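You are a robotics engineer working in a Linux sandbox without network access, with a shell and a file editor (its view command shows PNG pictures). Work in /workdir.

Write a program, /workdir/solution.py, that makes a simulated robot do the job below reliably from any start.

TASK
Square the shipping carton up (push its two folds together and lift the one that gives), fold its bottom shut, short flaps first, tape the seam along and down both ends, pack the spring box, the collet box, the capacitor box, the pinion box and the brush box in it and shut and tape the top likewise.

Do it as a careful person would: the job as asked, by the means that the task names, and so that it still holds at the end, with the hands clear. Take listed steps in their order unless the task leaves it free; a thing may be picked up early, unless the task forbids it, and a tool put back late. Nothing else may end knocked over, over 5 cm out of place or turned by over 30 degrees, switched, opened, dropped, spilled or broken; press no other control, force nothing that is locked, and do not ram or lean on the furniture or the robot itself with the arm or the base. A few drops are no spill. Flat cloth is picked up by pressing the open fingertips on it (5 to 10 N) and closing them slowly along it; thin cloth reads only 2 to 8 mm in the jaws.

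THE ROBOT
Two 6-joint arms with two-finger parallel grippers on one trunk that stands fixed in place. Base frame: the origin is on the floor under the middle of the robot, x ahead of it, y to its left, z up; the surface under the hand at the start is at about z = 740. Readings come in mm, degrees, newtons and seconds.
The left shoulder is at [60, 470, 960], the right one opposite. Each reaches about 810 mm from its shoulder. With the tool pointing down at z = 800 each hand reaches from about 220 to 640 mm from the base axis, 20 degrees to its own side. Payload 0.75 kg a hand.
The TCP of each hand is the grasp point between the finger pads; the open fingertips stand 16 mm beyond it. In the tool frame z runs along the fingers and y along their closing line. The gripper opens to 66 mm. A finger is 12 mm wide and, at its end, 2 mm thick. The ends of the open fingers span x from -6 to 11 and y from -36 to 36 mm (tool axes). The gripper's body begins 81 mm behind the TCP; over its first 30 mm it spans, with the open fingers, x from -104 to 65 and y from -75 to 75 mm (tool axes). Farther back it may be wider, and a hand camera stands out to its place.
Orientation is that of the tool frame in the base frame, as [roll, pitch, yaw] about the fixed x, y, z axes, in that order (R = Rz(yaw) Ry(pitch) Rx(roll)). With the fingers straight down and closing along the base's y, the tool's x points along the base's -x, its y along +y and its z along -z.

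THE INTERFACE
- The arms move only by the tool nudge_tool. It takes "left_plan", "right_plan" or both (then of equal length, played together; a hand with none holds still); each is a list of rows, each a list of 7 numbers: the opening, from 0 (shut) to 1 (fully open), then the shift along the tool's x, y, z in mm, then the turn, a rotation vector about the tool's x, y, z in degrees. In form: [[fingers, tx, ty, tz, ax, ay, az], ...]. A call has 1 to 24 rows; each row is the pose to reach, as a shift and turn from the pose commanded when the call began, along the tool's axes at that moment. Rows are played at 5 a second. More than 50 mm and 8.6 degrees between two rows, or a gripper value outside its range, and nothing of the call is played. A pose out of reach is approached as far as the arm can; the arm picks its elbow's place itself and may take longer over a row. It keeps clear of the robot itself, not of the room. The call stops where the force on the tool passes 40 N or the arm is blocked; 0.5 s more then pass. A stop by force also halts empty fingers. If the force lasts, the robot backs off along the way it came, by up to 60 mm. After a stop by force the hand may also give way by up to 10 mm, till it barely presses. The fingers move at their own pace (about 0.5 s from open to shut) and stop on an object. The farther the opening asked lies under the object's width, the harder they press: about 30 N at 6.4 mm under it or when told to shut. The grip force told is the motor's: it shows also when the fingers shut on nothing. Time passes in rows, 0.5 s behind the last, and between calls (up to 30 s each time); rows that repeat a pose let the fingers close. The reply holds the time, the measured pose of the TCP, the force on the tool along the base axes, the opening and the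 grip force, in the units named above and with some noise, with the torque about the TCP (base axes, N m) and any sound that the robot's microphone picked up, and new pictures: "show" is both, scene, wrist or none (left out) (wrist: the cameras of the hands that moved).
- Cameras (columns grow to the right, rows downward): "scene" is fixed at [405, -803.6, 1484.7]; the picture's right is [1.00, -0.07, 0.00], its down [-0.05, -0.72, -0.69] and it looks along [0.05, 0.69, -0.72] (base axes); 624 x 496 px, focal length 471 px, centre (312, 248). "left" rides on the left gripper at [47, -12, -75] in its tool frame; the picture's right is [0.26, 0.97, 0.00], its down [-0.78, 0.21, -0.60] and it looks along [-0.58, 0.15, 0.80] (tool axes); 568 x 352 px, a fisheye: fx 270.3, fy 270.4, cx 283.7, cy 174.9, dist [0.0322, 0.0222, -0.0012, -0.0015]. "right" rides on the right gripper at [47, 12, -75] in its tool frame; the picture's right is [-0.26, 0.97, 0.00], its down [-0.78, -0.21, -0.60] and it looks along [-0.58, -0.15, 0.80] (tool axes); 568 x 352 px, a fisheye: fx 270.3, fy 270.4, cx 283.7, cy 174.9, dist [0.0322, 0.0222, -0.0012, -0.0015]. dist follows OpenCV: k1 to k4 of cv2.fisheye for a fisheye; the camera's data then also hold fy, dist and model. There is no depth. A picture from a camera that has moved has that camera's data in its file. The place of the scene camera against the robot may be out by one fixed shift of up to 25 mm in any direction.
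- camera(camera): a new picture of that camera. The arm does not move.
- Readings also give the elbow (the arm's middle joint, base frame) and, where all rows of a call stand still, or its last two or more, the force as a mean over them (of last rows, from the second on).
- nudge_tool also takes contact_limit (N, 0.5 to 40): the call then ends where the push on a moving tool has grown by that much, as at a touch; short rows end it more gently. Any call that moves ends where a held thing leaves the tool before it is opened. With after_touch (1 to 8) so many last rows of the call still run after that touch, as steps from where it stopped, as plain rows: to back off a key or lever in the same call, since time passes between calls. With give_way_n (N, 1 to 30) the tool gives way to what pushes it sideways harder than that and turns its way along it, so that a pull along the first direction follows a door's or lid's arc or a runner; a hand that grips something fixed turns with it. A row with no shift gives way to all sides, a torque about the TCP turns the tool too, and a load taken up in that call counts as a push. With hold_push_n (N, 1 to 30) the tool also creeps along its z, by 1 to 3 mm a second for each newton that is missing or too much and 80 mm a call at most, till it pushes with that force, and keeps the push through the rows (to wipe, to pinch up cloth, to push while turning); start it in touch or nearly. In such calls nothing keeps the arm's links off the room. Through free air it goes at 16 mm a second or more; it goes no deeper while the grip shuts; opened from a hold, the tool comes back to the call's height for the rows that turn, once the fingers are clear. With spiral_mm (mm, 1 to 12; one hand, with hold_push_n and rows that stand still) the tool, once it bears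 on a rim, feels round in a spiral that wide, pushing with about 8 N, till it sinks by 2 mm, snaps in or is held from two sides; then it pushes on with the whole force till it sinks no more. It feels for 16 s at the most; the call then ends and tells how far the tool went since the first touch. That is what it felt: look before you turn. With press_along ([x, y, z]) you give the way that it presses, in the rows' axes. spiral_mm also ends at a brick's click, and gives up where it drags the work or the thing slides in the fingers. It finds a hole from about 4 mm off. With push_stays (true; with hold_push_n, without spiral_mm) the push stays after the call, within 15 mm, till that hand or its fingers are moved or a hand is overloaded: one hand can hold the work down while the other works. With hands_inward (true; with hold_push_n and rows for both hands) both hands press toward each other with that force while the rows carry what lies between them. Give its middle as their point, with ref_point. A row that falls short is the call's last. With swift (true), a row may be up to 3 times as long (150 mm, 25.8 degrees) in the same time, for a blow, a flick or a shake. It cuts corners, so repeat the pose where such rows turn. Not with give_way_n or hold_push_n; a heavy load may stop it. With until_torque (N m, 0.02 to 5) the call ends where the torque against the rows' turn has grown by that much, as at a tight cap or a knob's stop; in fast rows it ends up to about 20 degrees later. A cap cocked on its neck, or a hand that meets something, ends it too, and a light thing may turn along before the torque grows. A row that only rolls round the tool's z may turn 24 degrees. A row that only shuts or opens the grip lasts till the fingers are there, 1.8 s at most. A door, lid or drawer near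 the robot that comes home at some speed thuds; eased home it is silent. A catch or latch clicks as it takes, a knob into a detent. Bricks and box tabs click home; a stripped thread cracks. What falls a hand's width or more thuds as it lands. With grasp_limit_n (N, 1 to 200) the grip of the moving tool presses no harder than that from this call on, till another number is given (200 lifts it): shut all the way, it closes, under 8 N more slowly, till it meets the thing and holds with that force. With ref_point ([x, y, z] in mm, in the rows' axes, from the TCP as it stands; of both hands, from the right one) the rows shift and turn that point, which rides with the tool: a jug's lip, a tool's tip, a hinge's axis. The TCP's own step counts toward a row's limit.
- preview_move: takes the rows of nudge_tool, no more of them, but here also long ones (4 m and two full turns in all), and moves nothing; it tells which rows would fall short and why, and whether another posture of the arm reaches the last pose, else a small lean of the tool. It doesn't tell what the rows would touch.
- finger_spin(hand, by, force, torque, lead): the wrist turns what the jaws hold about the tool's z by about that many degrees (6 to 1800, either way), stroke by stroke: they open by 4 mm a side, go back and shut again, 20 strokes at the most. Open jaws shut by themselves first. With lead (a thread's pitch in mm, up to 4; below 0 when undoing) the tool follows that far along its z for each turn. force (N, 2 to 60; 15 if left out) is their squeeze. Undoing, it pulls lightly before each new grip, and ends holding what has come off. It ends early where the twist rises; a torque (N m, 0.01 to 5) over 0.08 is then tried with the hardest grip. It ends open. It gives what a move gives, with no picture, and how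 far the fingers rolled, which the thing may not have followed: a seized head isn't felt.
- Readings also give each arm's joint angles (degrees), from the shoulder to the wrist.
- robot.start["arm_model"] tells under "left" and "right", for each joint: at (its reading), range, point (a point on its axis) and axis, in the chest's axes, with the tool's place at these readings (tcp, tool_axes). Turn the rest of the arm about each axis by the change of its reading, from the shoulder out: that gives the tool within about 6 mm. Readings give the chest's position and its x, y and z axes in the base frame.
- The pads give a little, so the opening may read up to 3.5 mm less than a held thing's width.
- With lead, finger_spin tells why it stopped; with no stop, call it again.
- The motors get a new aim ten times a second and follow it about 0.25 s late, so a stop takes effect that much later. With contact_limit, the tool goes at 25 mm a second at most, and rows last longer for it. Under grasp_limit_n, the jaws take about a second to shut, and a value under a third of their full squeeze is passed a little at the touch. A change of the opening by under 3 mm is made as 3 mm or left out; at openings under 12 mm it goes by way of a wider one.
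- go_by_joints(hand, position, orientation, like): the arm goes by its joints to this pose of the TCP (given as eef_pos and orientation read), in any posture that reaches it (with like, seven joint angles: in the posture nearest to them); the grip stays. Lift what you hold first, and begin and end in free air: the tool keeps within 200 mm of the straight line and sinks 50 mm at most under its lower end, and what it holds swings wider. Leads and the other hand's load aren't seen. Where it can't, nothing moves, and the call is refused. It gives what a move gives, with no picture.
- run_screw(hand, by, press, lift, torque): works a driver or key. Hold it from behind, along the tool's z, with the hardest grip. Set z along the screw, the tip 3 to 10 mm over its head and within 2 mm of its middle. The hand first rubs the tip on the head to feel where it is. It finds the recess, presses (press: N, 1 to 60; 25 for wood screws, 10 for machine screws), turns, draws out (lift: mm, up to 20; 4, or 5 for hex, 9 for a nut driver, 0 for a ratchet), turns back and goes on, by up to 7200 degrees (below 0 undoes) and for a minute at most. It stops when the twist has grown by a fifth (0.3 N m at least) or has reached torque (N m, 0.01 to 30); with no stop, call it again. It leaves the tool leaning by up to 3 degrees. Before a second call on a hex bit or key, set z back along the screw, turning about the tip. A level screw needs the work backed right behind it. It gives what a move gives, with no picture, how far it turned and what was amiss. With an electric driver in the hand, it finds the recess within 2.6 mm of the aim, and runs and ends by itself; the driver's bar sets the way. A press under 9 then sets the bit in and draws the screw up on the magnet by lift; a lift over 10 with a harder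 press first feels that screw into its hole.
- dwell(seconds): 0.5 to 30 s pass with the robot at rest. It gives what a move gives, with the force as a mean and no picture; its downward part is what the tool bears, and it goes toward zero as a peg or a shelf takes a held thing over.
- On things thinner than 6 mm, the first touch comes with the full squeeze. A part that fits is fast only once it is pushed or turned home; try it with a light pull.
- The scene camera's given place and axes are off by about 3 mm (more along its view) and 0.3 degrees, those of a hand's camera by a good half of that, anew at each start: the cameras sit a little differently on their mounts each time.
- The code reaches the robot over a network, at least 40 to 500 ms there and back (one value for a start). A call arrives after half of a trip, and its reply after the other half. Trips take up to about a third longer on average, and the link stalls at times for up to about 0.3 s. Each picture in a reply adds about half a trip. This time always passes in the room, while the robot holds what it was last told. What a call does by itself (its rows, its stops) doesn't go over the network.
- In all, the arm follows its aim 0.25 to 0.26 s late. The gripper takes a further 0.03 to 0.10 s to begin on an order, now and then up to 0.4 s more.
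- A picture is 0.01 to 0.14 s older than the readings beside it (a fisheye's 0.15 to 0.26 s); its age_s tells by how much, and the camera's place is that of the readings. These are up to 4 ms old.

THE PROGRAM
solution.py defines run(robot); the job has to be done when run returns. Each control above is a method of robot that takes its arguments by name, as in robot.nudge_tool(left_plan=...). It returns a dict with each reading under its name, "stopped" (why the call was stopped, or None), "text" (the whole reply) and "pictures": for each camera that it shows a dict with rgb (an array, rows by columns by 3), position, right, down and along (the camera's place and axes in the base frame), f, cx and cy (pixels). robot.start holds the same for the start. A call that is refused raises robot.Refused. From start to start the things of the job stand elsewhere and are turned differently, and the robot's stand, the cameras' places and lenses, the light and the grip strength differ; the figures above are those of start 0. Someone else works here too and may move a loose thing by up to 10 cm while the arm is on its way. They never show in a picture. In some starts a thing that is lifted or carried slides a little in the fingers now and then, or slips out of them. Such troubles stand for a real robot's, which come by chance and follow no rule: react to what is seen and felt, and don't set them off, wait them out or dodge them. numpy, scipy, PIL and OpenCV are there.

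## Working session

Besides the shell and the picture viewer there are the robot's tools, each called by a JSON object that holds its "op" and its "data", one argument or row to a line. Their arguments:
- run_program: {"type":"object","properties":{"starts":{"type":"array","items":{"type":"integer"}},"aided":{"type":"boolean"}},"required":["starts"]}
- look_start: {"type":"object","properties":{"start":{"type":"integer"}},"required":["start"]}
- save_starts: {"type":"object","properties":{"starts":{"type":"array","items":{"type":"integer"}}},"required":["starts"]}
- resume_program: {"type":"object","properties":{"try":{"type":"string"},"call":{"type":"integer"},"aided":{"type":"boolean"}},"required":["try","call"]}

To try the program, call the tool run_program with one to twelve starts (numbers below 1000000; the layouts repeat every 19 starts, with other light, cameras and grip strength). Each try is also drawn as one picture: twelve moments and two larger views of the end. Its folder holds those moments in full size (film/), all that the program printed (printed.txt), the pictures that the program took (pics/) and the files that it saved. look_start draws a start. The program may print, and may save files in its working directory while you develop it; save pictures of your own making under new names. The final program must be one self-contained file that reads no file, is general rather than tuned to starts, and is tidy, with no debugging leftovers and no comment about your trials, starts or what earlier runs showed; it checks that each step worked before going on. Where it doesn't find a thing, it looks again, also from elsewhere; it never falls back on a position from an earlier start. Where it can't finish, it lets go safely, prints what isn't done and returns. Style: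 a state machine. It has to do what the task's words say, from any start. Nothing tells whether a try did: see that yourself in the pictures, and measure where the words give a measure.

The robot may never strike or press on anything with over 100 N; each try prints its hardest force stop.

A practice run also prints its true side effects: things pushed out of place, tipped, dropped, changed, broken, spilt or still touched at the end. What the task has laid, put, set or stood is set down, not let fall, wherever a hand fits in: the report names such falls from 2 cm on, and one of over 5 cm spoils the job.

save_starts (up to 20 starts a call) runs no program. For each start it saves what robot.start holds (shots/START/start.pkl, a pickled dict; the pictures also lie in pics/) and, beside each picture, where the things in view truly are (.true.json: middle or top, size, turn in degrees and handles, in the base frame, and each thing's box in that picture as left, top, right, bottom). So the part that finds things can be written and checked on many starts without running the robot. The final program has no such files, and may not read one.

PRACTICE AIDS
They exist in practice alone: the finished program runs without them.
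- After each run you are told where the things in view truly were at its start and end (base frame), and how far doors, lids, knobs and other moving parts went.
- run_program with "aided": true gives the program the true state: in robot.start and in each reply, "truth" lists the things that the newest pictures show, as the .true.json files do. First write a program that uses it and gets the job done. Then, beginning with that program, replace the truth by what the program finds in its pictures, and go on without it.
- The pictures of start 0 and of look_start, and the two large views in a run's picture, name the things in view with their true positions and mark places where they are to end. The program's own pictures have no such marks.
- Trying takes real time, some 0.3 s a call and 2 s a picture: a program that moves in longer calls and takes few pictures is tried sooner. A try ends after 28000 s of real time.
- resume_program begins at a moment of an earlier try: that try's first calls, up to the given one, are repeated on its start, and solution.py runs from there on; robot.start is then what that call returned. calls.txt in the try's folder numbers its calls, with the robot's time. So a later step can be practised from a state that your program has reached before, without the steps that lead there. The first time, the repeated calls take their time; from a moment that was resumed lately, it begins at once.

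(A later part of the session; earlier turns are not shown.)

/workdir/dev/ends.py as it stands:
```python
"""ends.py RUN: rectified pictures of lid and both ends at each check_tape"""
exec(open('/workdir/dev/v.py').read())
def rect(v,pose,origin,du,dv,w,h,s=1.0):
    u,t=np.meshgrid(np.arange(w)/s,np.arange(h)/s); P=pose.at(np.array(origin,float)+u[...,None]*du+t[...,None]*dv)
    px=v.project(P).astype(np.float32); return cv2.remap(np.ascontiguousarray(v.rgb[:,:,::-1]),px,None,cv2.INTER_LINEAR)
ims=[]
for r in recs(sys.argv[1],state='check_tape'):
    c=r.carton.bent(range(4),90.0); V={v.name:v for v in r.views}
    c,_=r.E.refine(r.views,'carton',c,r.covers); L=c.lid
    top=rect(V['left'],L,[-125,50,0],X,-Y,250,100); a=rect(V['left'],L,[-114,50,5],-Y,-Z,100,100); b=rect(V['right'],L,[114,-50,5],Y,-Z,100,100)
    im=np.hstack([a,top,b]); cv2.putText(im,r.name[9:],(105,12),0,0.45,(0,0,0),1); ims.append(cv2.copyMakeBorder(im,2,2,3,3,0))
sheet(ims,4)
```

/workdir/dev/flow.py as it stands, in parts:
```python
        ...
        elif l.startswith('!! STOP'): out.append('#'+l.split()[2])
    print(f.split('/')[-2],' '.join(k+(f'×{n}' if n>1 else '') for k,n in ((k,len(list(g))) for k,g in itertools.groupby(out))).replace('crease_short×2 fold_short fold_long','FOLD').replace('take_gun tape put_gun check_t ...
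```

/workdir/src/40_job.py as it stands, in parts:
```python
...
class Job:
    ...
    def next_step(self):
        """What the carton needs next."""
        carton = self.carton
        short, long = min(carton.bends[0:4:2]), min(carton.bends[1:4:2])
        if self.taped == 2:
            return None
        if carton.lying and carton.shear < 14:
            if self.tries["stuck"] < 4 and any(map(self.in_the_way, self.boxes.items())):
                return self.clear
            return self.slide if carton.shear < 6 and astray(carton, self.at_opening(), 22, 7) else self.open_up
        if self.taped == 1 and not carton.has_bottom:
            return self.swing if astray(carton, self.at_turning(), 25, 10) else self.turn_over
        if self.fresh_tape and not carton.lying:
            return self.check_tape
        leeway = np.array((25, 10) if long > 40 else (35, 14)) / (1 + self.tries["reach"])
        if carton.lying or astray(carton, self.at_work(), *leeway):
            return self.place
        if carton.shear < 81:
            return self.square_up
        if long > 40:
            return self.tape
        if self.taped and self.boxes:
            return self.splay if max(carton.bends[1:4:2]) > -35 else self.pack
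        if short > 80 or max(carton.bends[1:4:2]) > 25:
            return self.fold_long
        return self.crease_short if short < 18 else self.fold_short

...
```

{"op": "run_program", "data": {
  "starts": [2014,2020,2021,2022,2023,2024,2025,2026,2027,2028,2029,2030],
  "aided": true
}}

```text
start 2014: the program ran to its end; ended at 2355 s after 882 calls; force stops 0; side effects: none; picture: runs/122_start2014/film.png
truly, at the start (base frame, mm): shipping carton middle [422.0, -254.0, 742.0], turned -56.0 degrees; spring box middle [583.0, 19.0, 753.0], turned 175.0 degrees; shipping carton inside top [387.0, -278.0, 818.0], turned -56.0 degrees; collet box middle [509.0, 152.0, 755.0], turned 123.0 degrees; capacitor box middle [377.0, 64.0, 756.0], turned 170.0 degrees; pinion box middle [358.0, 172.0, 758.0], turned -117.0 degrees; brush box middle [491.0, -15.0, 752.0], turned 129.0 degrees; shipping carton back wall middle [505.0, -379.0, 751.0], turned to 178.0 degrees (shut 90.0, open 0.0); shipping carton left wall middle [402.0, -225.0, 748.0], turned to 2.0 degrees (shut 90.0, open 0.0); shipping carton front bottom flap middle [350.0, -302.0, 742.0], turned to 0.0 degrees (shut 90.0, open 0.0); shipping carton back bottom flap middle [433.0, -427.0, 751.0], turned to 0.0 degrees (shut 90.0, open 0.0); shipping carton left bottom flap middle [334.0, -271.0, 748.0], turned to 0.0 degrees (shut 90.0, open 0.0); shipping carton front top flap middle [494.0, -206.0, 742.0], turned to 0.0 degrees (shut 90.0, open 0.0); shipping carton back top flap middle [577.0, -331.0, 751.0], turned to 0.0 degrees (shut 90.0, open 0.0); shipping carton left top flap middle [471.0, -179.0, 748.0], turned to 0.0 degrees (shut 90.0, open 0.0); red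 tape gun middle [607.0, -597.0, 769.0], turned 5.0 degrees
truly, at the end (base frame, mm): shipping carton middle [492.0, -101.0, 790.0], turned -38.0 degrees; shipping carton inside top [445.0, -161.0, 748.0], turned -38.0 degrees
truly, parts that move: shipping carton back wall turns from 90 (shut) to 0 (open) degrees: 178 at the start, 45 to 178 on the way, 92.1 at the end; shipping carton left wall turns from 90 (shut) to 0 (open) degrees: 2 at the start, 2 to 135 on the way, 87.9 at the end; shipping carton front bottom flap turns from 90 (shut) to 0 (open) degrees: 0 at the start, -1.5 to 90.3 on the way, 90 at the end; shipping carton back bottom flap turns from 90 (shut) to 0 (open) degrees: 0 at the start, -3.9 to 90.3 on the way, 90 at the end; shipping carton left bottom flap turns from 90 (shut) to 0 (open) degrees: 0 at the start, -1.9 to 142.8 on the way, 89.7 at the end; shipping carton front top flap turns from 90 (shut) to 0 (open) degrees: 0 at the start, -105.5 to 90.3 on the way, 90.3 at the end; shipping carton back top flap turns from 90 (shut) to 0 (open) degrees: 0 at the start, -93.8 to 90.3 on the way, 90 at the end; shipping carton left top flap turns from 90 (shut) to 0 (open) degrees: 0 at the start, -1.4 to 142.5 on the way, 90 at the end
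The carton is packed, shut and taped.
end r=1252 cpu=73

start 2020: the program ran to its end; ended at 2064 s after 854 calls; force stops 0; side effects: none; picture: runs/122_start2020/film.png
truly, at the start (base frame, mm): shipping carton middle [468.0, -57.0, 742.0], turned -81.0 degrees; spring box middle [525.0, 141.0, 753.0], turned -42.0 degrees; shipping carton inside top [426.0, -64.0, 818.0], turned -81.0 degrees; collet box middle [333.0, 118.0, 755.0], turned 95.0 degrees; capacitor box middle [486.0, 237.0, 756.0], turned -6.0 degrees; pinion box middle [308.0, 254.0, 758.0], turned 154.0 degrees; brush box middle [421.0, 142.0, 752.0], turned 155.0 degrees; shipping carton left bottom flap middle [381.0, -35.0, 748.0], turned to 0.0 degrees (shut 90.0, open 0.0); shipping carton front bottom flap middle [382.0, -71.0, 742.0], turned to 0.0 degrees (shut 90.0, open 0.0); shipping carton left wall middle [462.0, -22.0, 748.0], turned to 2.0 degrees (shut 90.0, open 0.0); shipping carton back bottom flap middle [406.0, -219.0, 751.0], turned to 0.0 degrees (shut 90.0, open 0.0); shipping carton back wall middle [491.0, -205.0, 751.0], turned to 178.0 degrees (shut 90.0, open 0.0); shipping carton left top flap middle [544.0, -10.0, 748.0], turned to 0.0 degrees (shut 90.0, open 0.0); shipping carton front top flap middle [553.0, -44.0, 742.0], turned to 0.0 degrees (shut 90.0, open 0.0); shipping carton back top flap middle [576.0, -192.0, 751.0], turned to 0.0 degrees (shut 90.0, open 0.0)
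truly, at the end (base frame, mm): shipping carton middle [491.0, -104.0, 790.0], turned -43.0 degrees; shipping carton inside top [439.0, -160.0, 748.0], turned -43.0 degrees
truly, parts that move: shipping carton left bottom flap turns from 90 (shut) to 0 (open) degrees: 0 at the start, -2.7 to 142.1 on the way, 89.7 at the end; shipping carton front bottom flap turns from 90 (shut) to 0 (open) degrees: 0 at the start, -1.5 to 90.3 on the way, 90 at the end; shipping carton left wall turns from 90 (shut) to 0 (open) degrees: 2 at the start, 2 to 135 on the way, 88.4 at the end; shipping carton back bottom flap turns from 90 (shut) to 0 (open) degrees: 0 at the start, -8.8 to 90.3 on the way, 90 at the end; shipping carton back wall turns from 90 (shut) to 0 (open) degrees: 178 at the start, 45 to 178 on the way, 91.6 at the end; shipping carton left top flap turns from 90 (shut) to 0 (open) degrees: 0 at the start, -1.5 to 142.5 on the way, 90 at the end; shipping carton front top flap turns from 90 (shut) to 0 (open) degrees: 0 at the start, -108.7 to 90.4 on the way, 90.3 at the end; shipping carton back top flap turns from 90 (shut) to 0 (open) degrees: 0 at the start, -102.7 to 90.3 on the way, 90 at the end
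The carton is packed, shut and taped.
end r=1140 cpu=71

start 2021: the program ran to its end; ended at 2177 s after 829 calls; force stops 0; side effects: none; picture: runs/122_start2021/film.png
truly, at the start (base frame, mm): spring box middle [345.0, 177.0, 753.0], turned -82.0 degrees; shipping carton inside top [431.0, -183.0, 818.0], turned -113.0 degrees; collet box middle [399.0, 8.0, 755.0], turned -98.0 degrees; capacitor box middle [473.0, 25.0, 756.0], turned -100.0 degrees; pinion box middle [307.0, 87.0, 758.0], turned -149.0 degrees; brush box middle [564.0, -21.0, 752.0], turned -151.0 degrees; shipping carton back bottom flap middle [332.0, -304.0, 751.0], turned to 0.0 degrees (shut 90.0, open 0.0); shipping carton back wall middle [412.0, -338.0, 751.0], turned to 178.0 degrees (shut 90.0, open 0.0); shipping carton left bottom flap middle [407.0, -135.0, 748.0], turned to 0.0 degrees (shut 90.0, open 0.0); shipping carton front bottom flap middle [390.0, -166.0, 742.0], turned to 0.0 degrees (shut 90.0, open 0.0); shipping carton right bottom flap middle [322.0, -338.0, 744.0], turned to -0.0 degrees (shut 90.0, open 0.0); shipping carton right wall middle [398.0, -370.0, 744.0], turned to 2.0 degrees (shut 90.0, open 0.0); shipping carton left wall middle [483.0, -167.0, 748.0], turned to 2.0 degrees (shut 90.0, open 0.0); shipping carton back top flap middle [492.0, -371.0, 751.0], turned to 0.0 degrees (shut 90.0, open 0.0); shipping carton right top flap middle [475.0, -402.0, 744.0], turned to -0.0 degrees (shut 90.0, open 0.0); shipping carton front top flap middle [549.0, -232.0, 742.0], turned to 0.0 degrees (shut 90.0, open 0.0)
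truly, at the end (base frame, mm): shipping carton middle [493.0, -100.0, 790.0], turned -41.0 degrees; shipping carton inside top [443.0, -158.0, 748.0], turned -41.0 degrees
truly, parts that move: shipping carton back bottom flap turns from 90 (shut) to 0 (open) degrees: 0 at the start, -7.4 to 90.3 on the way, 90.1 at the end; shipping carton back wall turns from 90 (shut) to 0 (open) degrees: 178 at the start, 47.5 to 178 on the way, 92.4 at the end; shipping carton left bottom flap turns from 90 (shut) to 0 (open) degrees: 0 at the start, -0.3 to 145.4 on the way, 89.7 at the end; shipping carton front bottom flap turns from 90 (shut) to 0 (open) degrees: 0 at the start, -3.6 to 90.3 on the way, 90 at the end; shipping carton right bottom flap turns from 90 (shut) to 0 (open) degrees: -0 at the start, -0.1 to 146.9 on the way, 89.7 at the end; shipping carton right wall turns from 90 (shut) to 0 (open) degrees: 2 at the start, 2 to 132.5 on the way, 87.6 at the end; shipping carton left wall turns from 90 (shut) to 0 (open) degrees: 2 at the start, 2 to 132.5 on the way, 87.6 at the end; shipping carton back top flap turns from 90 (shut) to 0 (open) degrees: 0 at the start, -100.2 to 90.3 on the way, 90.1 at the end
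The carton is packed, shut and taped.
end r=1191 cpu=73

start 2022: the program ran to its end; ended at 2014 s after 858 calls; force stops 0; side effects: none; picture: runs/122_start2022/film.png
truly, at the start (base frame, mm): spring box middle [289.0, 111.0, 753.0], turned -153.0 degrees; shipping carton inside top [461.0, -147.0, 818.0], turned -84.0 degrees; collet box middle [384.0, 300.0, 755.0], turned -1.0 degrees; capacitor box middle [406.0, 57.0, 756.0], turned -128.0 degrees; pinion box middle [396.0, 176.0, 758.0], turned 40.0 degrees; brush box middle [547.0, 176.0, 752.0], turned -16.0 degrees; shipping carton left bottom flap middle [418.0, -116.0, 748.0], turned to 0.0 degrees (shut 90.0, open 0.0); shipping carton front bottom flap middle [417.0, -151.0, 742.0], turned to 0.0 degrees (shut 90.0, open 0.0); shipping carton left wall middle [500.0, -108.0, 748.0], turned to 2.0 degrees (shut 90.0, open 0.0); shipping carton back bottom flap middle [432.0, -300.0, 751.0], turned to 0.0 degrees (shut 90.0, open 0.0); shipping carton back wall middle [518.0, -292.0, 751.0], turned to 178.0 degrees (shut 90.0, open 0.0); shipping carton right bottom flap middle [439.0, -335.0, 744.0], turned to -0.0 degrees (shut 90.0, open 0.0); shipping carton left top flap middle [582.0, -99.0, 748.0], turned to 0.0 degrees (shut 90.0, open 0.0); shipping carton front top flap middle [589.0, -134.0, 742.0], turned to 0.0 degrees (shut 90.0, open 0.0); shipping carton right wall middle [521.0, -327.0, 744.0], turned to 2.0 degrees (shut 90.0, open 0.0); shipping carton back top flap middle [604.0, -283.0, 751.0], turned to 0.0 degrees (shut 90.0, open 0.0)
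truly, at the end (base frame, mm): shipping carton middle [486.0, -104.0, 790.0], turned -42.0 degrees; shipping carton inside top [435.0, -161.0, 748.0], turned -42.0 degrees
truly, parts that move: shipping carton left bottom flap turns from 90 (shut) to 0 (open) degrees: 0 at the start, -0.9 to 142.3 on the way, 89.7 at the end; shipping carton front bottom flap turns from 90 (shut) to 0 (open) degrees: 0 at the start, -1.5 to 90.3 on the way, 90 at the end; shipping carton left wall turns from 90 (shut) to 0 (open) degrees: 2 at the start, 2 to 135 on the way, 88 at the end; shipping carton back bottom flap turns from 90 (shut) to 0 (open) degrees: 0 at the start, -9.1 to 90.5 on the way, 90 at the end; shipping carton back wall turns from 90 (shut) to 0 (open) degrees: 178 at the start, 45 to 178 on the way, 92 at the end; shipping carton right bottom flap turns from 90 (shut) to 0 (open) degrees: -0 at the start, -3.8 to 145.8 on the way, 89.7 at the end; shipping carton left top flap turns from 90 (shut) to 0 (open) degrees: 0 at the start, -1.5 to 142.5 on the way, 90 at the end; shipping carton front top flap turns from 90 (shut) to 0 (open) degrees: 0 at the start, -89.4 to 90.3 on the way, 90.3 at the end
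pack: the fingers have missed the spring box
The carton is packed, shut and taped.
end r=1138 cpu=72

start 2023: the program ran to its end; ended at 2045 s after 859 calls; force stops 0; side effects: none; picture: runs/122_start2023/film.png
truly, at the start (base frame, mm): shipping carton middle [452.0, -83.0, 742.0], turned -93.0 degrees; spring box middle [281.0, 104.0, 753.0], turned -96.0 degrees; shipping carton inside top [410.0, -80.0, 818.0], turned -93.0 degrees; collet box middle [345.0, 268.0, 755.0], turned 63.0 degrees; capacitor box middle [580.0, 114.0, 756.0], turned 108.0 degrees; pinion box middle [503.0, 182.0, 758.0], turned -7.0 degrees; brush box middle [401.0, 151.0, 752.0], turned 77.0 degrees; shipping carton left bottom flap middle [372.0, -43.0, 748.0], turned to 0.0 degrees (shut 90.0, open 0.0); shipping carton front bottom flap middle [366.0, -78.0, 742.0], turned to 0.0 degrees (shut 90.0, open 0.0); shipping carton back bottom flap middle [357.0, -227.0, 751.0], turned to 0.0 degrees (shut 90.0, open 0.0); shipping carton left wall middle [454.0, -48.0, 748.0], turned to 2.0 degrees (shut 90.0, open 0.0); shipping carton right bottom flap middle [359.0, -263.0, 744.0], turned to -0.0 degrees (shut 90.0, open 0.0); shipping carton back wall middle [443.0, -233.0, 751.0], turned to 178.0 degrees (shut 90.0, open 0.0); shipping carton right wall middle [441.0, -268.0, 744.0], turned to 2.0 degrees (shut 90.0, open 0.0); shipping carton left top flap middle [537.0, -53.0, 748.0], turned to 0.0 degrees (shut 90.0, open 0.0); shipping carton front top flap middle [538.0, -88.0, 742.0], turned to 0.0 degrees (shut 90.0, open 0.0)
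truly, at the end (base frame, mm): shipping carton middle [490.0, -101.0, 790.0], turned -42.0 degrees; shipping carton inside top [439.0, -159.0, 748.0], turned -42.0 degrees
truly, parts that move: shipping carton left bottom flap turns from 90 (shut) to 0 (open) degrees: 0 at the start, -1 to 142.3 on the way, 89.7 at the end; shipping carton front bottom flap turns from 90 (shut) to 0 (open) degrees: 0 at the start, -1.7 to 90.3 on the way, 90.1 at the end; shipping carton back bottom flap turns from 90 (shut) to 0 (open) degrees: 0 at the start, -9.8 to 90.7 on the way, 90 at the end; shipping carton left wall turns from 90 (shut) to 0 (open) degrees: 2 at the start, 2 to 135 on the way, 89.3 at the end; shipping carton right bottom flap turns from 90 (shut) to 0 (open) degrees: -0 at the start, -4 to 144.9 on the way, 89.7 at the end; shipping carton back wall turns from 90 (shut) to 0 (open) degrees: 178 at the start, 45 to 178 on the way, 90.7 at the end; shipping carton right wall turns from 90 (shut) to 0 (open) degrees: 2 at the start, 2 to 135 on the way, 89.3 at the end; shipping carton left top flap turns from 90 (shut) to 0 (open) degrees: 0 at the start, 0 to 142.5 on the way, 90 at the end
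The carton is packed, shut and taped.
end r=1156 cpu=74

start 2024: the program ran to its end; ended at 1888 s after 817 calls; force stops 0; side effects: none; picture: runs/122_start2024/film.png
truly, at the start (base frame, mm): shipping carton middle [471.0, -106.0, 742.0], turned -86.0 degrees; spring box middle [365.0, 93.0, 753.0], turned -57.0 degrees; shipping carton inside top [429.0, -108.0, 818.0], turned -86.0 degrees; collet box middle [280.0, 202.0, 755.0], turned -97.0 degrees; capacitor box middle [365.0, 192.0, 756.0], turned -81.0 degrees; pinion box middle [465.0, 216.0, 758.0], turned 149.0 degrees; brush box middle [578.0, 66.0, 752.0], turned 164.0 degrees; shipping carton left bottom flap middle [387.0, -76.0, 748.0], turned to 0.0 degrees (shut 90.0, open 0.0); shipping carton front bottom flap middle [385.0, -111.0, 742.0], turned to 0.0 degrees (shut 90.0, open 0.0); shipping carton back bottom flap middle [395.0, -261.0, 751.0], turned to 0.0 degrees (shut 90.0, open 0.0); shipping carton left wall middle [469.0, -71.0, 748.0], turned to 2.0 degrees (shut 90.0, open 0.0); shipping carton right bottom flap middle [401.0, -296.0, 744.0], turned to -0.0 degrees (shut 90.0, open 0.0); shipping carton back wall middle [481.0, -255.0, 751.0], turned to 178.0 degrees (shut 90.0, open 0.0); shipping carton right wall middle [484.0, -290.0, 744.0], turned to 2.0 degrees (shut 90.0, open 0.0); shipping carton left top flap middle [551.0, -65.0, 748.0], turned to 0.0 degrees (shut 90.0, open 0.0); shipping carton front top flap middle [558.0, -100.0, 742.0], turned to 0.0 degrees (shut 90.0, open 0.0)
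truly, at the end (base frame, mm): shipping carton middle [483.0, -109.0, 790.0], turned -39.0 degrees; shipping carton inside top [434.0, -169.0, 748.0], turned -39.0 degrees
truly, parts that move: shipping carton left bottom flap turns from 90 (shut) to 0 (open) degrees: 0 at the start, -0.9 to 142.9 on the way, 89.7 at the end; shipping carton front bottom flap turns from 90 (shut) to 0 (open) degrees: 0 at the start, -1.5 to 90.3 on the way, 90 at the end; shipping carton back bottom flap turns from 90 (shut) to 0 (open) degrees: 0 at the start, -7 to 90.3 on the way, 90 at the end; shipping carton left wall turns from 90 (shut) to 0 (open) degrees: 2 at the start, 2 to 135 on the way, 88 at the end; shipping carton right bottom flap turns from 90 (shut) to 0 (open) degrees: -0 at the start, -4.6 to 143.7 on the way, 89.7 at the end; shipping carton back wall turns from 90 (shut) to 0 (open) degrees: 178 at the start, 45 to 178 on the way, 92 at the end; shipping carton right wall turns from 90 (shut) to 0 (open) degrees: 2 at the start, 2 to 135 on the way, 88 at the end; shipping carton left top flap turns from 90 (shut) to 0 (open) degrees: 0 at the start, -2.3 to 142.5 on the way, 90 at the end
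The carton is packed, shut and taped.
end r=1064 cpu=70

start 2025: the program ran to its end; ended at 1950 s after 788 calls; force stops 0; side effects: none; picture: runs/122_start2025/film.png
truly, at the start (base frame, mm): shipping carton middle [456.0, -153.0, 742.0], turned -71.0 degrees; spring box middle [329.0, 196.0, 753.0], turned 74.0 degrees; shipping carton inside top [417.0, -167.0, 818.0], turned -71.0 degrees; collet box middle [425.0, 69.0, 755.0], turned 102.0 degrees; capacitor box middle [542.0, 163.0, 756.0], turned -89.0 degrees; pinion box middle [513.0, 307.0, 758.0], turned 4.0 degrees; brush box middle [552.0, 78.0, 752.0], turned 154.0 degrees; shipping carton left bottom flap middle [367.0, -148.0, 748.0], turned to 0.0 degrees (shut 90.0, open 0.0); shipping carton front bottom flap middle [375.0, -182.0, 742.0], turned to 0.0 degrees (shut 90.0, open 0.0); shipping carton left wall middle [445.0, -120.0, 748.0], turned to 2.0 degrees (shut 90.0, open 0.0); shipping carton back bottom flap middle [425.0, -324.0, 751.0], turned to 0.0 degrees (shut 90.0, open 0.0); shipping carton left top flap middle [522.0, -93.0, 748.0], turned to 0.0 degrees (shut 90.0, open 0.0); shipping carton back wall middle [506.0, -295.0, 751.0], turned to 178.0 degrees (shut 90.0, open 0.0); shipping carton right bottom flap middle [440.0, -355.0, 744.0], turned to -0.0 degrees (shut 90.0, open 0.0); shipping carton front top flap middle [538.0, -125.0, 742.0], turned to 0.0 degrees (shut 90.0, open 0.0); shipping carton right wall middle [518.0, -328.0, 744.0], turned to 2.0 degrees (shut 90.0, open 0.0)
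truly, at the end (base frame, mm): shipping carton middle [513.0, -98.0, 790.0], turned -47.0 degrees; shipping carton inside top [457.0, -151.0, 748.0], turned -47.0 degrees
truly, parts that move: shipping carton left bottom flap turns from 90 (shut) to 0 (open) degrees: 0 at the start, -0.5 to 143.9 on the way, 89.7 at the end; shipping carton front bottom flap turns from 90 (shut) to 0 (open) degrees: 0 at the start, -1.5 to 90.3 on the way, 90 at the end; shipping carton left wall turns from 90 (shut) to 0 (open) degrees: 2 at the start, 2 to 133.7 on the way, 89.5 at the end; shipping carton back bottom flap turns from 90 (shut) to 0 (open) degrees: 0 at the start, -6.2 to 90.3 on the way, 90 at the end; shipping carton left top flap turns from 90 (shut) to 0 (open) degrees: 0 at the start, -1.8 to 142.5 on the way, 90.2 at the end; shipping carton back wall turns from 90 (shut) to 0 (open) degrees: 178 at the start, 46.3 to 178 on the way, 90.5 at the end; shipping carton right bottom flap turns from 90 (shut) to 0 (open) degrees: -0 at the start, -0 to 143.4 on the way, 89.7 at the end; shipping carton front top flap turns from 90 (shut) to 0 (open) degrees: 0 at the start, -87.6 to 90.5 on the way, 90.3 at the end
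seek: a box is not in sight
The carton is packed, shut and taped.
end r=1089 cpu=71

start 2026: the program ran to its end; ended at 2159 s after 891 calls; force stops 0; side effects: none; picture: runs/122_start2026/film.png
truly, at the start (base frame, mm): shipping carton middle [449.0, -268.0, 742.0], turned -82.0 degrees; spring box middle [457.0, 69.0, 753.0], turned 81.0 degrees; shipping carton inside top [407.0, -275.0, 818.0], turned -82.0 degrees; collet box middle [375.0, 127.0, 755.0], turned -21.0 degrees; capacitor box middle [316.0, 30.0, 756.0], turned 90.0 degrees; pinion box middle [400.0, -22.0, 758.0], turned 121.0 degrees; brush box middle [567.0, -12.0, 752.0], turned 170.0 degrees; shipping carton front bottom flap middle [363.0, -281.0, 742.0], turned to 0.0 degrees (shut 90.0, open 0.0); shipping carton back bottom flap middle [385.0, -429.0, 751.0], turned to 0.0 degrees (shut 90.0, open 0.0); shipping carton back wall middle [470.0, -417.0, 751.0], turned to 178.0 degrees (shut 90.0, open 0.0); shipping carton left bottom flap middle [362.0, -246.0, 748.0], turned to 0.0 degrees (shut 90.0, open 0.0); shipping carton left wall middle [444.0, -234.0, 748.0], turned to 2.0 degrees (shut 90.0, open 0.0); shipping carton right bottom flap middle [394.0, -464.0, 744.0], turned to -0.0 degrees (shut 90.0, open 0.0); shipping carton right wall middle [476.0, -452.0, 744.0], turned to 2.0 degrees (shut 90.0, open 0.0); shipping carton front top flap middle [534.0, -256.0, 742.0], turned to 0.0 degrees (shut 90.0, open 0.0); shipping carton back top flap middle [556.0, -404.0, 751.0], turned to 0.0 degrees (shut 90.0, open 0.0)
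truly, at the end (base frame, mm): shipping carton middle [512.0, -86.0, 790.0], turned -42.0 degrees; shipping carton inside top [461.0, -144.0, 748.0], turned -42.0 degrees
truly, parts that move: shipping carton front bottom flap turns from 90 (shut) to 0 (open) degrees: 0 at the start, -1.4 to 90.4 on the way, 90 at the end; shipping carton back bottom flap turns from 90 (shut) to 0 (open) degrees: 0 at the start, -12 to 90.4 on the way, 90 at the end; shipping carton back wall turns from 90 (shut) to 0 (open) degrees: 178 at the start, 45 to 178 on the way, 91 at the end; shipping carton left bottom flap turns from 90 (shut) to 0 (open) degrees: 0 at the start, -4.1 to 142.3 on the way, 89.7 at the end; shipping carton left wall turns from 90 (shut) to 0 (open) degrees: 2 at the start, 2 to 135 on the way, 89 at the end; shipping carton right bottom flap turns from 90 (shut) to 0 (open) degrees: -0 at the start, -2.8 to 142.3 on the way, 89.7 at the end; shipping carton right wall turns from 90 (shut) to 0 (open) degrees: 2 at the start, 2 to 135 on the way, 89 at the end; shipping carton front top flap turns from 90 (shut) to 0 (open) degrees: 0 at the start, -88.4 to 90.8 on the way, 90.3 at the end
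The carton is packed, shut and taped.
end r=1210 cpu=76

start 2027: the program ran to its end; ended at 2086 s after 915 calls; force stops 0; side effects: none; picture: runs/122_start2027/film.png
truly, at the start (base frame, mm): shipping carton middle [468.0, -157.0, 742.0], turned -81.0 degrees; spring box middle [299.0, 15.0, 753.0], turned -166.0 degrees; shipping carton inside top [426.0, -164.0, 818.0], turned -81.0 degrees; collet box middle [334.0, 137.0, 755.0], turned 130.0 degrees; capacitor box middle [383.0, 19.0, 756.0], turned -81.0 degrees; pinion box middle [474.0, 189.0, 758.0], turned -179.0 degrees; brush box middle [493.0, 88.0, 752.0], turned -100.0 degrees; shipping carton left bottom flap middle [381.0, -135.0, 748.0], turned to 0.0 degrees (shut 90.0, open 0.0); shipping carton front bottom flap middle [382.0, -171.0, 742.0], turned to 0.0 degrees (shut 90.0, open 0.0); shipping carton left wall middle [462.0, -122.0, 748.0], turned to 2.0 degrees (shut 90.0, open 0.0); shipping carton back bottom flap middle [406.0, -319.0, 751.0], turned to 0.0 degrees (shut 90.0, open 0.0); shipping carton left top flap middle [544.0, -110.0, 748.0], turned to 0.0 degrees (shut 90.0, open 0.0); shipping carton right bottom flap middle [415.0, -353.0, 744.0], turned to -0.0 degrees (shut 90.0, open 0.0); shipping carton back wall middle [491.0, -305.0, 751.0], turned to 178.0 degrees (shut 90.0, open 0.0); shipping carton front top flap middle [553.0, -144.0, 742.0], turned to 0.0 degrees (shut 90.0, open 0.0)
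truly, at the end (base frame, mm): shipping carton middle [496.0, -99.0, 790.0], turned -41.0 degrees; shipping carton inside top [445.0, -157.0, 748.0], turned -41.0 degrees
truly, parts that move: shipping carton left bottom flap turns from 90 (shut) to 0 (open) degrees: 0 at the start, -5.2 to 142.5 on the way, 89.7 at the end; shipping carton front bottom flap turns from 90 (shut) to 0 (open) degrees: 0 at the start, -0.4 to 90.3 on the way, 90 at the end; shipping carton left wall turns from 90 (shut) to 0 (open) degrees: 2 at the start, 2 to 135 on the way, 88 at the end; shipping carton back bottom flap turns from 90 (shut) to 0 (open) degrees: 0 at the start, -8.9 to 90.7 on the way, 90 at the end; shipping carton left top flap turns from 90 (shut) to 0 (open) degrees: 0 at the start, -0.4 to 142.5 on the way, 90 at the end; shipping carton right bottom flap turns from 90 (shut) to 0 (open) degrees: -0 at the start, -4.6 to 145.2 on the way, 89.7 at the end; shipping carton back wall turns from 90 (shut) to 0 (open) degrees: 178 at the start, 45 to 178 on the way, 92 at the end; shipping carton front top flap turns from 90 (shut) to 0 (open) degrees: 0 at the start, -89.2 to 90.3 on the way, 90.3 at the end
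clear: the fingers have missed the spring box
The carton is packed, shut and taped.
end r=1160 cpu=76

start 2028: the program ran to its end; ended at 2021 s after 810 calls; force stops 0; side effects: none; picture: runs/122_start2028/film.png
truly, at the start (base frame, mm): shipping carton middle [462.0, -41.0, 742.0], turned -97.0 degrees; spring box middle [302.0, 197.0, 753.0], turned 113.0 degrees; shipping carton inside top [420.0, -36.0, 818.0], turned -97.0 degrees; collet box middle [303.0, 300.0, 755.0], turned -41.0 degrees; capacitor box middle [405.0, 155.0, 756.0], turned -81.0 degrees; pinion box middle [529.0, 182.0, 758.0], turned 48.0 degrees; brush box middle [299.0, 96.0, 752.0], turned 173.0 degrees; shipping carton front bottom flap middle [376.0, -31.0, 742.0], turned to 0.0 degrees (shut 90.0, open 0.0); shipping carton left bottom flap middle [384.0, 3.0, 748.0], turned to 0.0 degrees (shut 90.0, open 0.0); shipping carton back bottom flap middle [359.0, -180.0, 751.0], turned to 0.0 degrees (shut 90.0, open 0.0); shipping carton left wall middle [466.0, -6.0, 748.0], turned to 2.0 degrees (shut 90.0, open 0.0); shipping carton back wall middle [444.0, -190.0, 751.0], turned to 178.0 degrees (shut 90.0, open 0.0); shipping carton right bottom flap middle [358.0, -215.0, 744.0], turned to -0.0 degrees (shut 90.0, open 0.0); shipping carton left top flap middle [548.0, -16.0, 748.0], turned to 0.0 degrees (shut 90.0, open 0.0); shipping carton front top flap middle [547.0, -51.0, 742.0], turned to 0.0 degrees (shut 90.0, open 0.0); shipping carton back top flap middle [530.0, -200.0, 751.0], turned to 0.0 degrees (shut 90.0, open 0.0)
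truly, at the end (base frame, mm): shipping carton middle [491.0, -102.0, 790.0], turned -45.0 degrees; shipping carton inside top [437.0, -157.0, 748.0], turned -45.0 degrees
truly, parts that move: shipping carton front bottom flap turns from 90 (shut) to 0 (open) degrees: 0 at the start, -4.7 to 90.3 on the way, 90 at the end; shipping carton left bottom flap turns from 90 (shut) to 0 (open) degrees: 0 at the start, -1.9 to 142.8 on the way, 89.7 at the end; shipping carton back bottom flap turns from 90 (shut) to 0 (open) degrees: 0 at the start, -5.4 to 90.3 on the way, 90 at the end; shipping carton left wall turns from 90 (shut) to 0 (open) degrees: 2 at the start, 2 to 130.2 on the way, 88.3 at the end; shipping carton back wall turns from 90 (shut) to 0 (open) degrees: 178 at the start, 49.8 to 178 on the way, 91.7 at the end; shipping carton right bottom flap turns from 90 (shut) to 0 (open) degrees: -0 at the start, -0 to 142.1 on the way, 89.7 at the end; shipping carton left top flap turns from 90 (shut) to 0 (open) degrees: 0 at the start, -4.1 to 142.5 on the way, 90 at the end; shipping carton front top flap turns from 90 (shut) to 0 (open) degrees: 0 at the start, -107.4 to 90.4 on the way, 90.3 at the end
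!! STOP 449 stopped in row 8 (right hand): the held thing left the tool; the commanded pose is now the measured one
pack: stopped in row 8 (right hand): the held thing left the tool; the commanded pose is now the measured one
The carton is packed, shut and taped.
end r=1100 cpu=67

start 2029: the program ran to its end; ended at 1934 s after 835 calls; force stops 0; side effects: none; picture: runs/122_start2029/film.png
truly, at the start (base frame, mm): spring box middle [331.0, 90.0, 753.0], turned 2.0 degrees; shipping carton inside top [428.0, -154.0, 818.0], turned -75.0 degrees; collet box middle [566.0, 96.0, 755.0], turned 117.0 degrees; capacitor box middle [478.0, 195.0, 756.0], turned -23.0 degrees; pinion box middle [328.0, 183.0, 758.0], turned -26.0 degrees; brush box middle [438.0, 68.0, 752.0], turned 55.0 degrees; shipping carton front bottom flap middle [385.0, -166.0, 742.0], turned to 0.0 degrees (shut 90.0, open 0.0); shipping carton left bottom flap middle [380.0, -131.0, 748.0], turned to 0.0 degrees (shut 90.0, open 0.0); shipping carton back bottom flap middle [424.0, -311.0, 751.0], turned to 0.0 degrees (shut 90.0, open 0.0); shipping carton left wall middle [459.0, -109.0, 748.0], turned to 2.0 degrees (shut 90.0, open 0.0); shipping carton right bottom flap middle [437.0, -343.0, 744.0], turned to -0.0 degrees (shut 90.0, open 0.0); shipping carton back wall middle [508.0, -288.0, 751.0], turned to 178.0 degrees (shut 90.0, open 0.0); shipping carton right wall middle [517.0, -322.0, 744.0], turned to 2.0 degrees (shut 90.0, open 0.0); shipping carton left top flap middle [539.0, -88.0, 748.0], turned to 0.0 degrees (shut 90.0, open 0.0); shipping carton front top flap middle [552.0, -121.0, 742.0], turned to 0.0 degrees (shut 90.0, open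 0.0); shipping carton back top flap middle [591.0, -265.0, 751.0], turned to 0.0 degrees (shut 90.0, open 0.0)
truly, at the end (base frame, mm): shipping carton middle [498.0, -107.0, 790.0], turned -42.0 degrees; shipping carton inside top [447.0, -164.0, 748.0], turned -42.0 degrees
truly, parts that move: shipping carton front bottom flap turns from 90 (shut) to 0 (open) degrees: 0 at the start, -1.6 to 90.3 on the way, 90 at the end; shipping carton left bottom flap turns from 90 (shut) to 0 (open) degrees: 0 at the start, -1.4 to 142.9 on the way, 89.7 at the end; shipping carton back bottom flap turns from 90 (shut) to 0 (open) degrees: 0 at the start, -5.6 to 90.4 on the way, 90 at the end; shipping carton left wall turns from 90 (shut) to 0 (open) degrees: 2 at the start, 2 to 135 on the way, 88 at the end; shipping carton right bottom flap turns from 90 (shut) to 0 (open) degrees: -0 at the start, -3.1 to 145.9 on the way, 89.7 at the end; shipping carton back wall turns from 90 (shut) to 0 (open) degrees: 178 at the start, 45 to 178 on the way, 92 at the end; shipping carton right wall turns from 90 (shut) to 0 (open) degrees: 2 at the start, 2 to 135 on the way, 88 at the end; shipping carton left top flap turns from 90 (shut) to 0 (open) degrees: 0 at the start, -3.3 to 142.5 on the way, 90 at the end
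!! 142 left hand out of reach, approached as far as the arm can: row 1 (row 1: the arm can't take that pose from this posture; short by 0.0 
The carton is packed, shut and taped.
end r=1122 cpu=75

start 2030: the program ran to its end; ended at 2041 s after 860 calls; force stops 0; side effects: none; picture: runs/122_start2030/film.png
truly, at the start (base frame, mm): spring box middle [493.0, 232.0, 753.0], turned -134.0 degrees; shipping carton inside top [456.0, -198.0, 818.0], turned -73.0 degrees; collet box middle [298.0, 104.0, 755.0], turned 137.0 degrees; capacitor box middle [464.0, 4.0, 756.0], turned 71.0 degrees; pinion box middle [289.0, 193.0, 758.0], turned 21.0 degrees; brush box middle [348.0, -7.0, 752.0], turned -83.0 degrees; shipping carton left bottom flap middle [407.0, -177.0, 748.0], turned to 0.0 degrees (shut 90.0, open 0.0); shipping carton front bottom flap middle [414.0, -211.0, 742.0], turned to 0.0 degrees (shut 90.0, open 0.0); shipping carton left wall middle [486.0, -152.0, 748.0], turned to 2.0 degrees (shut 90.0, open 0.0); shipping carton back bottom flap middle [458.0, -355.0, 751.0], turned to 0.0 degrees (shut 90.0, open 0.0); shipping carton left top flap middle [565.0, -128.0, 748.0], turned to 0.0 degrees (shut 90.0, open 0.0); shipping carton right bottom flap middle [472.0, -387.0, 744.0], turned to -0.0 degrees (shut 90.0, open 0.0); shipping carton back wall middle [540.0, -329.0, 751.0], turned to 178.0 degrees (shut 90.0, open 0.0); shipping carton front top flap middle [579.0, -161.0, 742.0], turned to 0.0 degrees (shut 90.0, open 0.0)
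truly, at the end (base frame, mm): shipping carton middle [494.0, -101.0, 790.0], turned -44.0 degrees; shipping carton inside top [441.0, -156.0, 748.0], turned -44.0 degrees
truly, parts that move: shipping carton left bottom flap turns from 90 (shut) to 0 (open) degrees: 0 at the start, -3.3 to 142.9 on the way, 89.7 at the end; shipping carton front bottom flap turns from 90 (shut) to 0 (open) degrees: 0 at the start, -1.6 to 90.3 on the way, 90 at the end; shipping carton left wall turns from 90 (shut) to 0 (open) degrees: 2 at the start, 2 to 135 on the way, 87.6 at the end; shipping carton back bottom flap turns from 90 (shut) to 0 (open) degrees: 0 at the start, -5.5 to 90.4 on the way, 90 at the end; shipping carton left top flap turns from 90 (shut) to 0 (open) degrees: 0 at the start, -2.9 to 142.5 on the way, 90 at the end; shipping carton right bottom flap turns from 90 (shut) to 0 (open) degrees: -0 at the start, -2.9 to 145.1 on the way, 89.7 at the end; shipping carton back wall turns from 90 (shut) to 0 (open) degrees: 178 at the start, 45 to 178 on the way, 92.4 at the end; shipping carton front top flap turns from 90 (shut) to 0 (open) degrees: 0 at the start, -109.1 to 90.4 on the way, 90.3 at the end
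!! 171 left hand out of reach, approached as far as the arm can: row 1 (row 1: the arm can't take that pose from this posture; short by 0.0 
The carton is packed, shut and taped.
end r=1134 cpu=71
```

```bash
cd /workdir; for f in runs/122*/log.txt; do echo -n "$(basename $(dirname $f)) "; grep "^== " $f | awk '{print $NF}' | uniq -c | awk '{printf "%s%s ", $2, ($1>1? "x"$1:"")}' | sed 's/survey seek//; s/crease_short/cs/g; s/fold_short/fs/g; s/fold_long/fl/g; s/take_gun tape put_gun check_tape/T/g'; echo; done; grep -h "out of reach" runs/122*/log.txt | cut -c1-250; grep -B4 -A2 "out of reach" runs/122_start2030/log.txt | cut -c1-150; python dev/ends.py 122_ >/dev/null 2>&1; python - <<'E'
import cv2; m=cv2.imread('/tmp/m.png'); cv2.imwrite('/tmp/m.png',cv2.resize(m,None,fx=0.7,fy=0.7,interpolation=cv2.INTER_AREA))
E
```

```text
122_start2014  clearx3 slidex2 open_up place square_up csx2 fs fl place T swing turn_over place splay packx10 csx2 fs fl T 
122_start2020  clearx3 slide open_up place square_up csx2 fs fl T swing turn_over place splay packx10 csx2 fs fl T 
122_start2021  clearx3 slidex2 open_up place csx2 fs fl place T swing turn_over place splay packx9 csx2 fs fl T 
122_start2022  clear slide open_up place square_up csx2 fs fl place T swing turn_over place splay pack seek packx10 csx2 fs fl T 
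122_start2023  clear slide clear open_up place square_up csx2 fs fl place T swing turn_over place splay packx10 csx2 fs fl place T 
122_start2024  clear open_up place square_up csx2 fs fl place T swing turn_over place splay packx10 csx2 fs fl T 
122_start2025 x2 clear slide open_up place csx2 fs fl T swing turn_over place splay packx10 csx2 fs fl T 
122_start2026  clearx3 slide clear slide open_up place square_up csx2 fs fl T swing turn_over place splay packx9 csx2 fs flx2 T 
122_start2027  clearx3 seek clear slidex2 open_up place square_up csx2 fs fl place T swing turn_over place splay packx10 csx2 fs fl T 
122_start2028  clearx2 open_up place csx2 fs fl T swing turn_over place splay packx4 seek packx7 csx2 fs fl T 
122_start2029  clear slide open_up place square_up csx2 fs fl place T swing turn_over place splay packx10 csx2 fs fl T 
122_start2030  clearx2 slidex2 open_up place square_up csx2 fs fl T swing turn_over place splay packx10 csx2 fs fl T 
!! 142 left hand out of reach, approached as far as the arm can: row 1 (row 1: the arm can't take that pose from this posture; short by 0.0 mm and 4.0 degrees)
!! 171 left hand out of reach, approached as far as the arm can: row 1 (row 1: the arm can't take that pose from this posture; short by 0.0 mm and 4.0 degrees)
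#167 90 l[ 3  3 -6]o2 r[-1  0 -2]o2 C[ 449 -149  871] y-46 t5 w90 b0/2/-0/4
#168 138 l[-2 -1 -7]o2 r[ 5 -3 -3]o3 C[ 392 -130  870] y-45 t7 w135 b-3/-4/-0/7
#169 held l[-3 -1 -7]o2 r[ 4 -3 -2]o3 C[ 391 -130  870] y-45 t7 w135 b-3/-4/-0/7
#170 down l[0 0 8]o2 r[ 1 -2  2]o2 C[ 448 -156  864] y-45 t2 w86 b-2/4/-0/0
!! 171 left hand out of reach, approached as far as the arm can: row 1 (row 1: the arm can't take that pose from this posture; short by 0.0 mm and 4.0
   carton 0.95 d[ 0 -1  0] y0 w0 b1/-0/-2/-3  C[ 438 -152  864] y-49 t0 w86 b-1/-0/-1/-0 
== #180 t=436 r=221 crease_short
```

View /tmp/m.png

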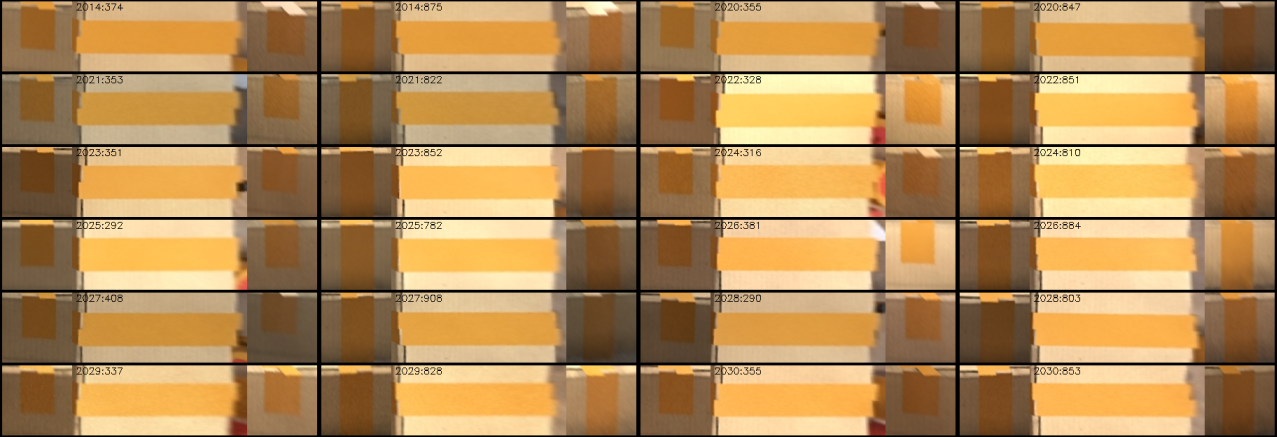

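```bash
cd /workdir; cp -r src keep/src_122; cat > dev/states.sh <<'E'
for f in /workdir/runs/$1*/log.txt; do echo -n "$(basename $(dirname $f)) "; grep "^== " $f | awk '{print $NF}' | uniq -c | awk '{printf "%s%s ", $2, ($1>1? "x"$1:"")}' | sed 's/survey seek//; s/crease_short/cs/g; s/fold_short/fs/g; s/fold_long/fl/g; s/take_gun tape put_gun check_tape/T/g'; echo; done
E
```

```text
(no output)
```

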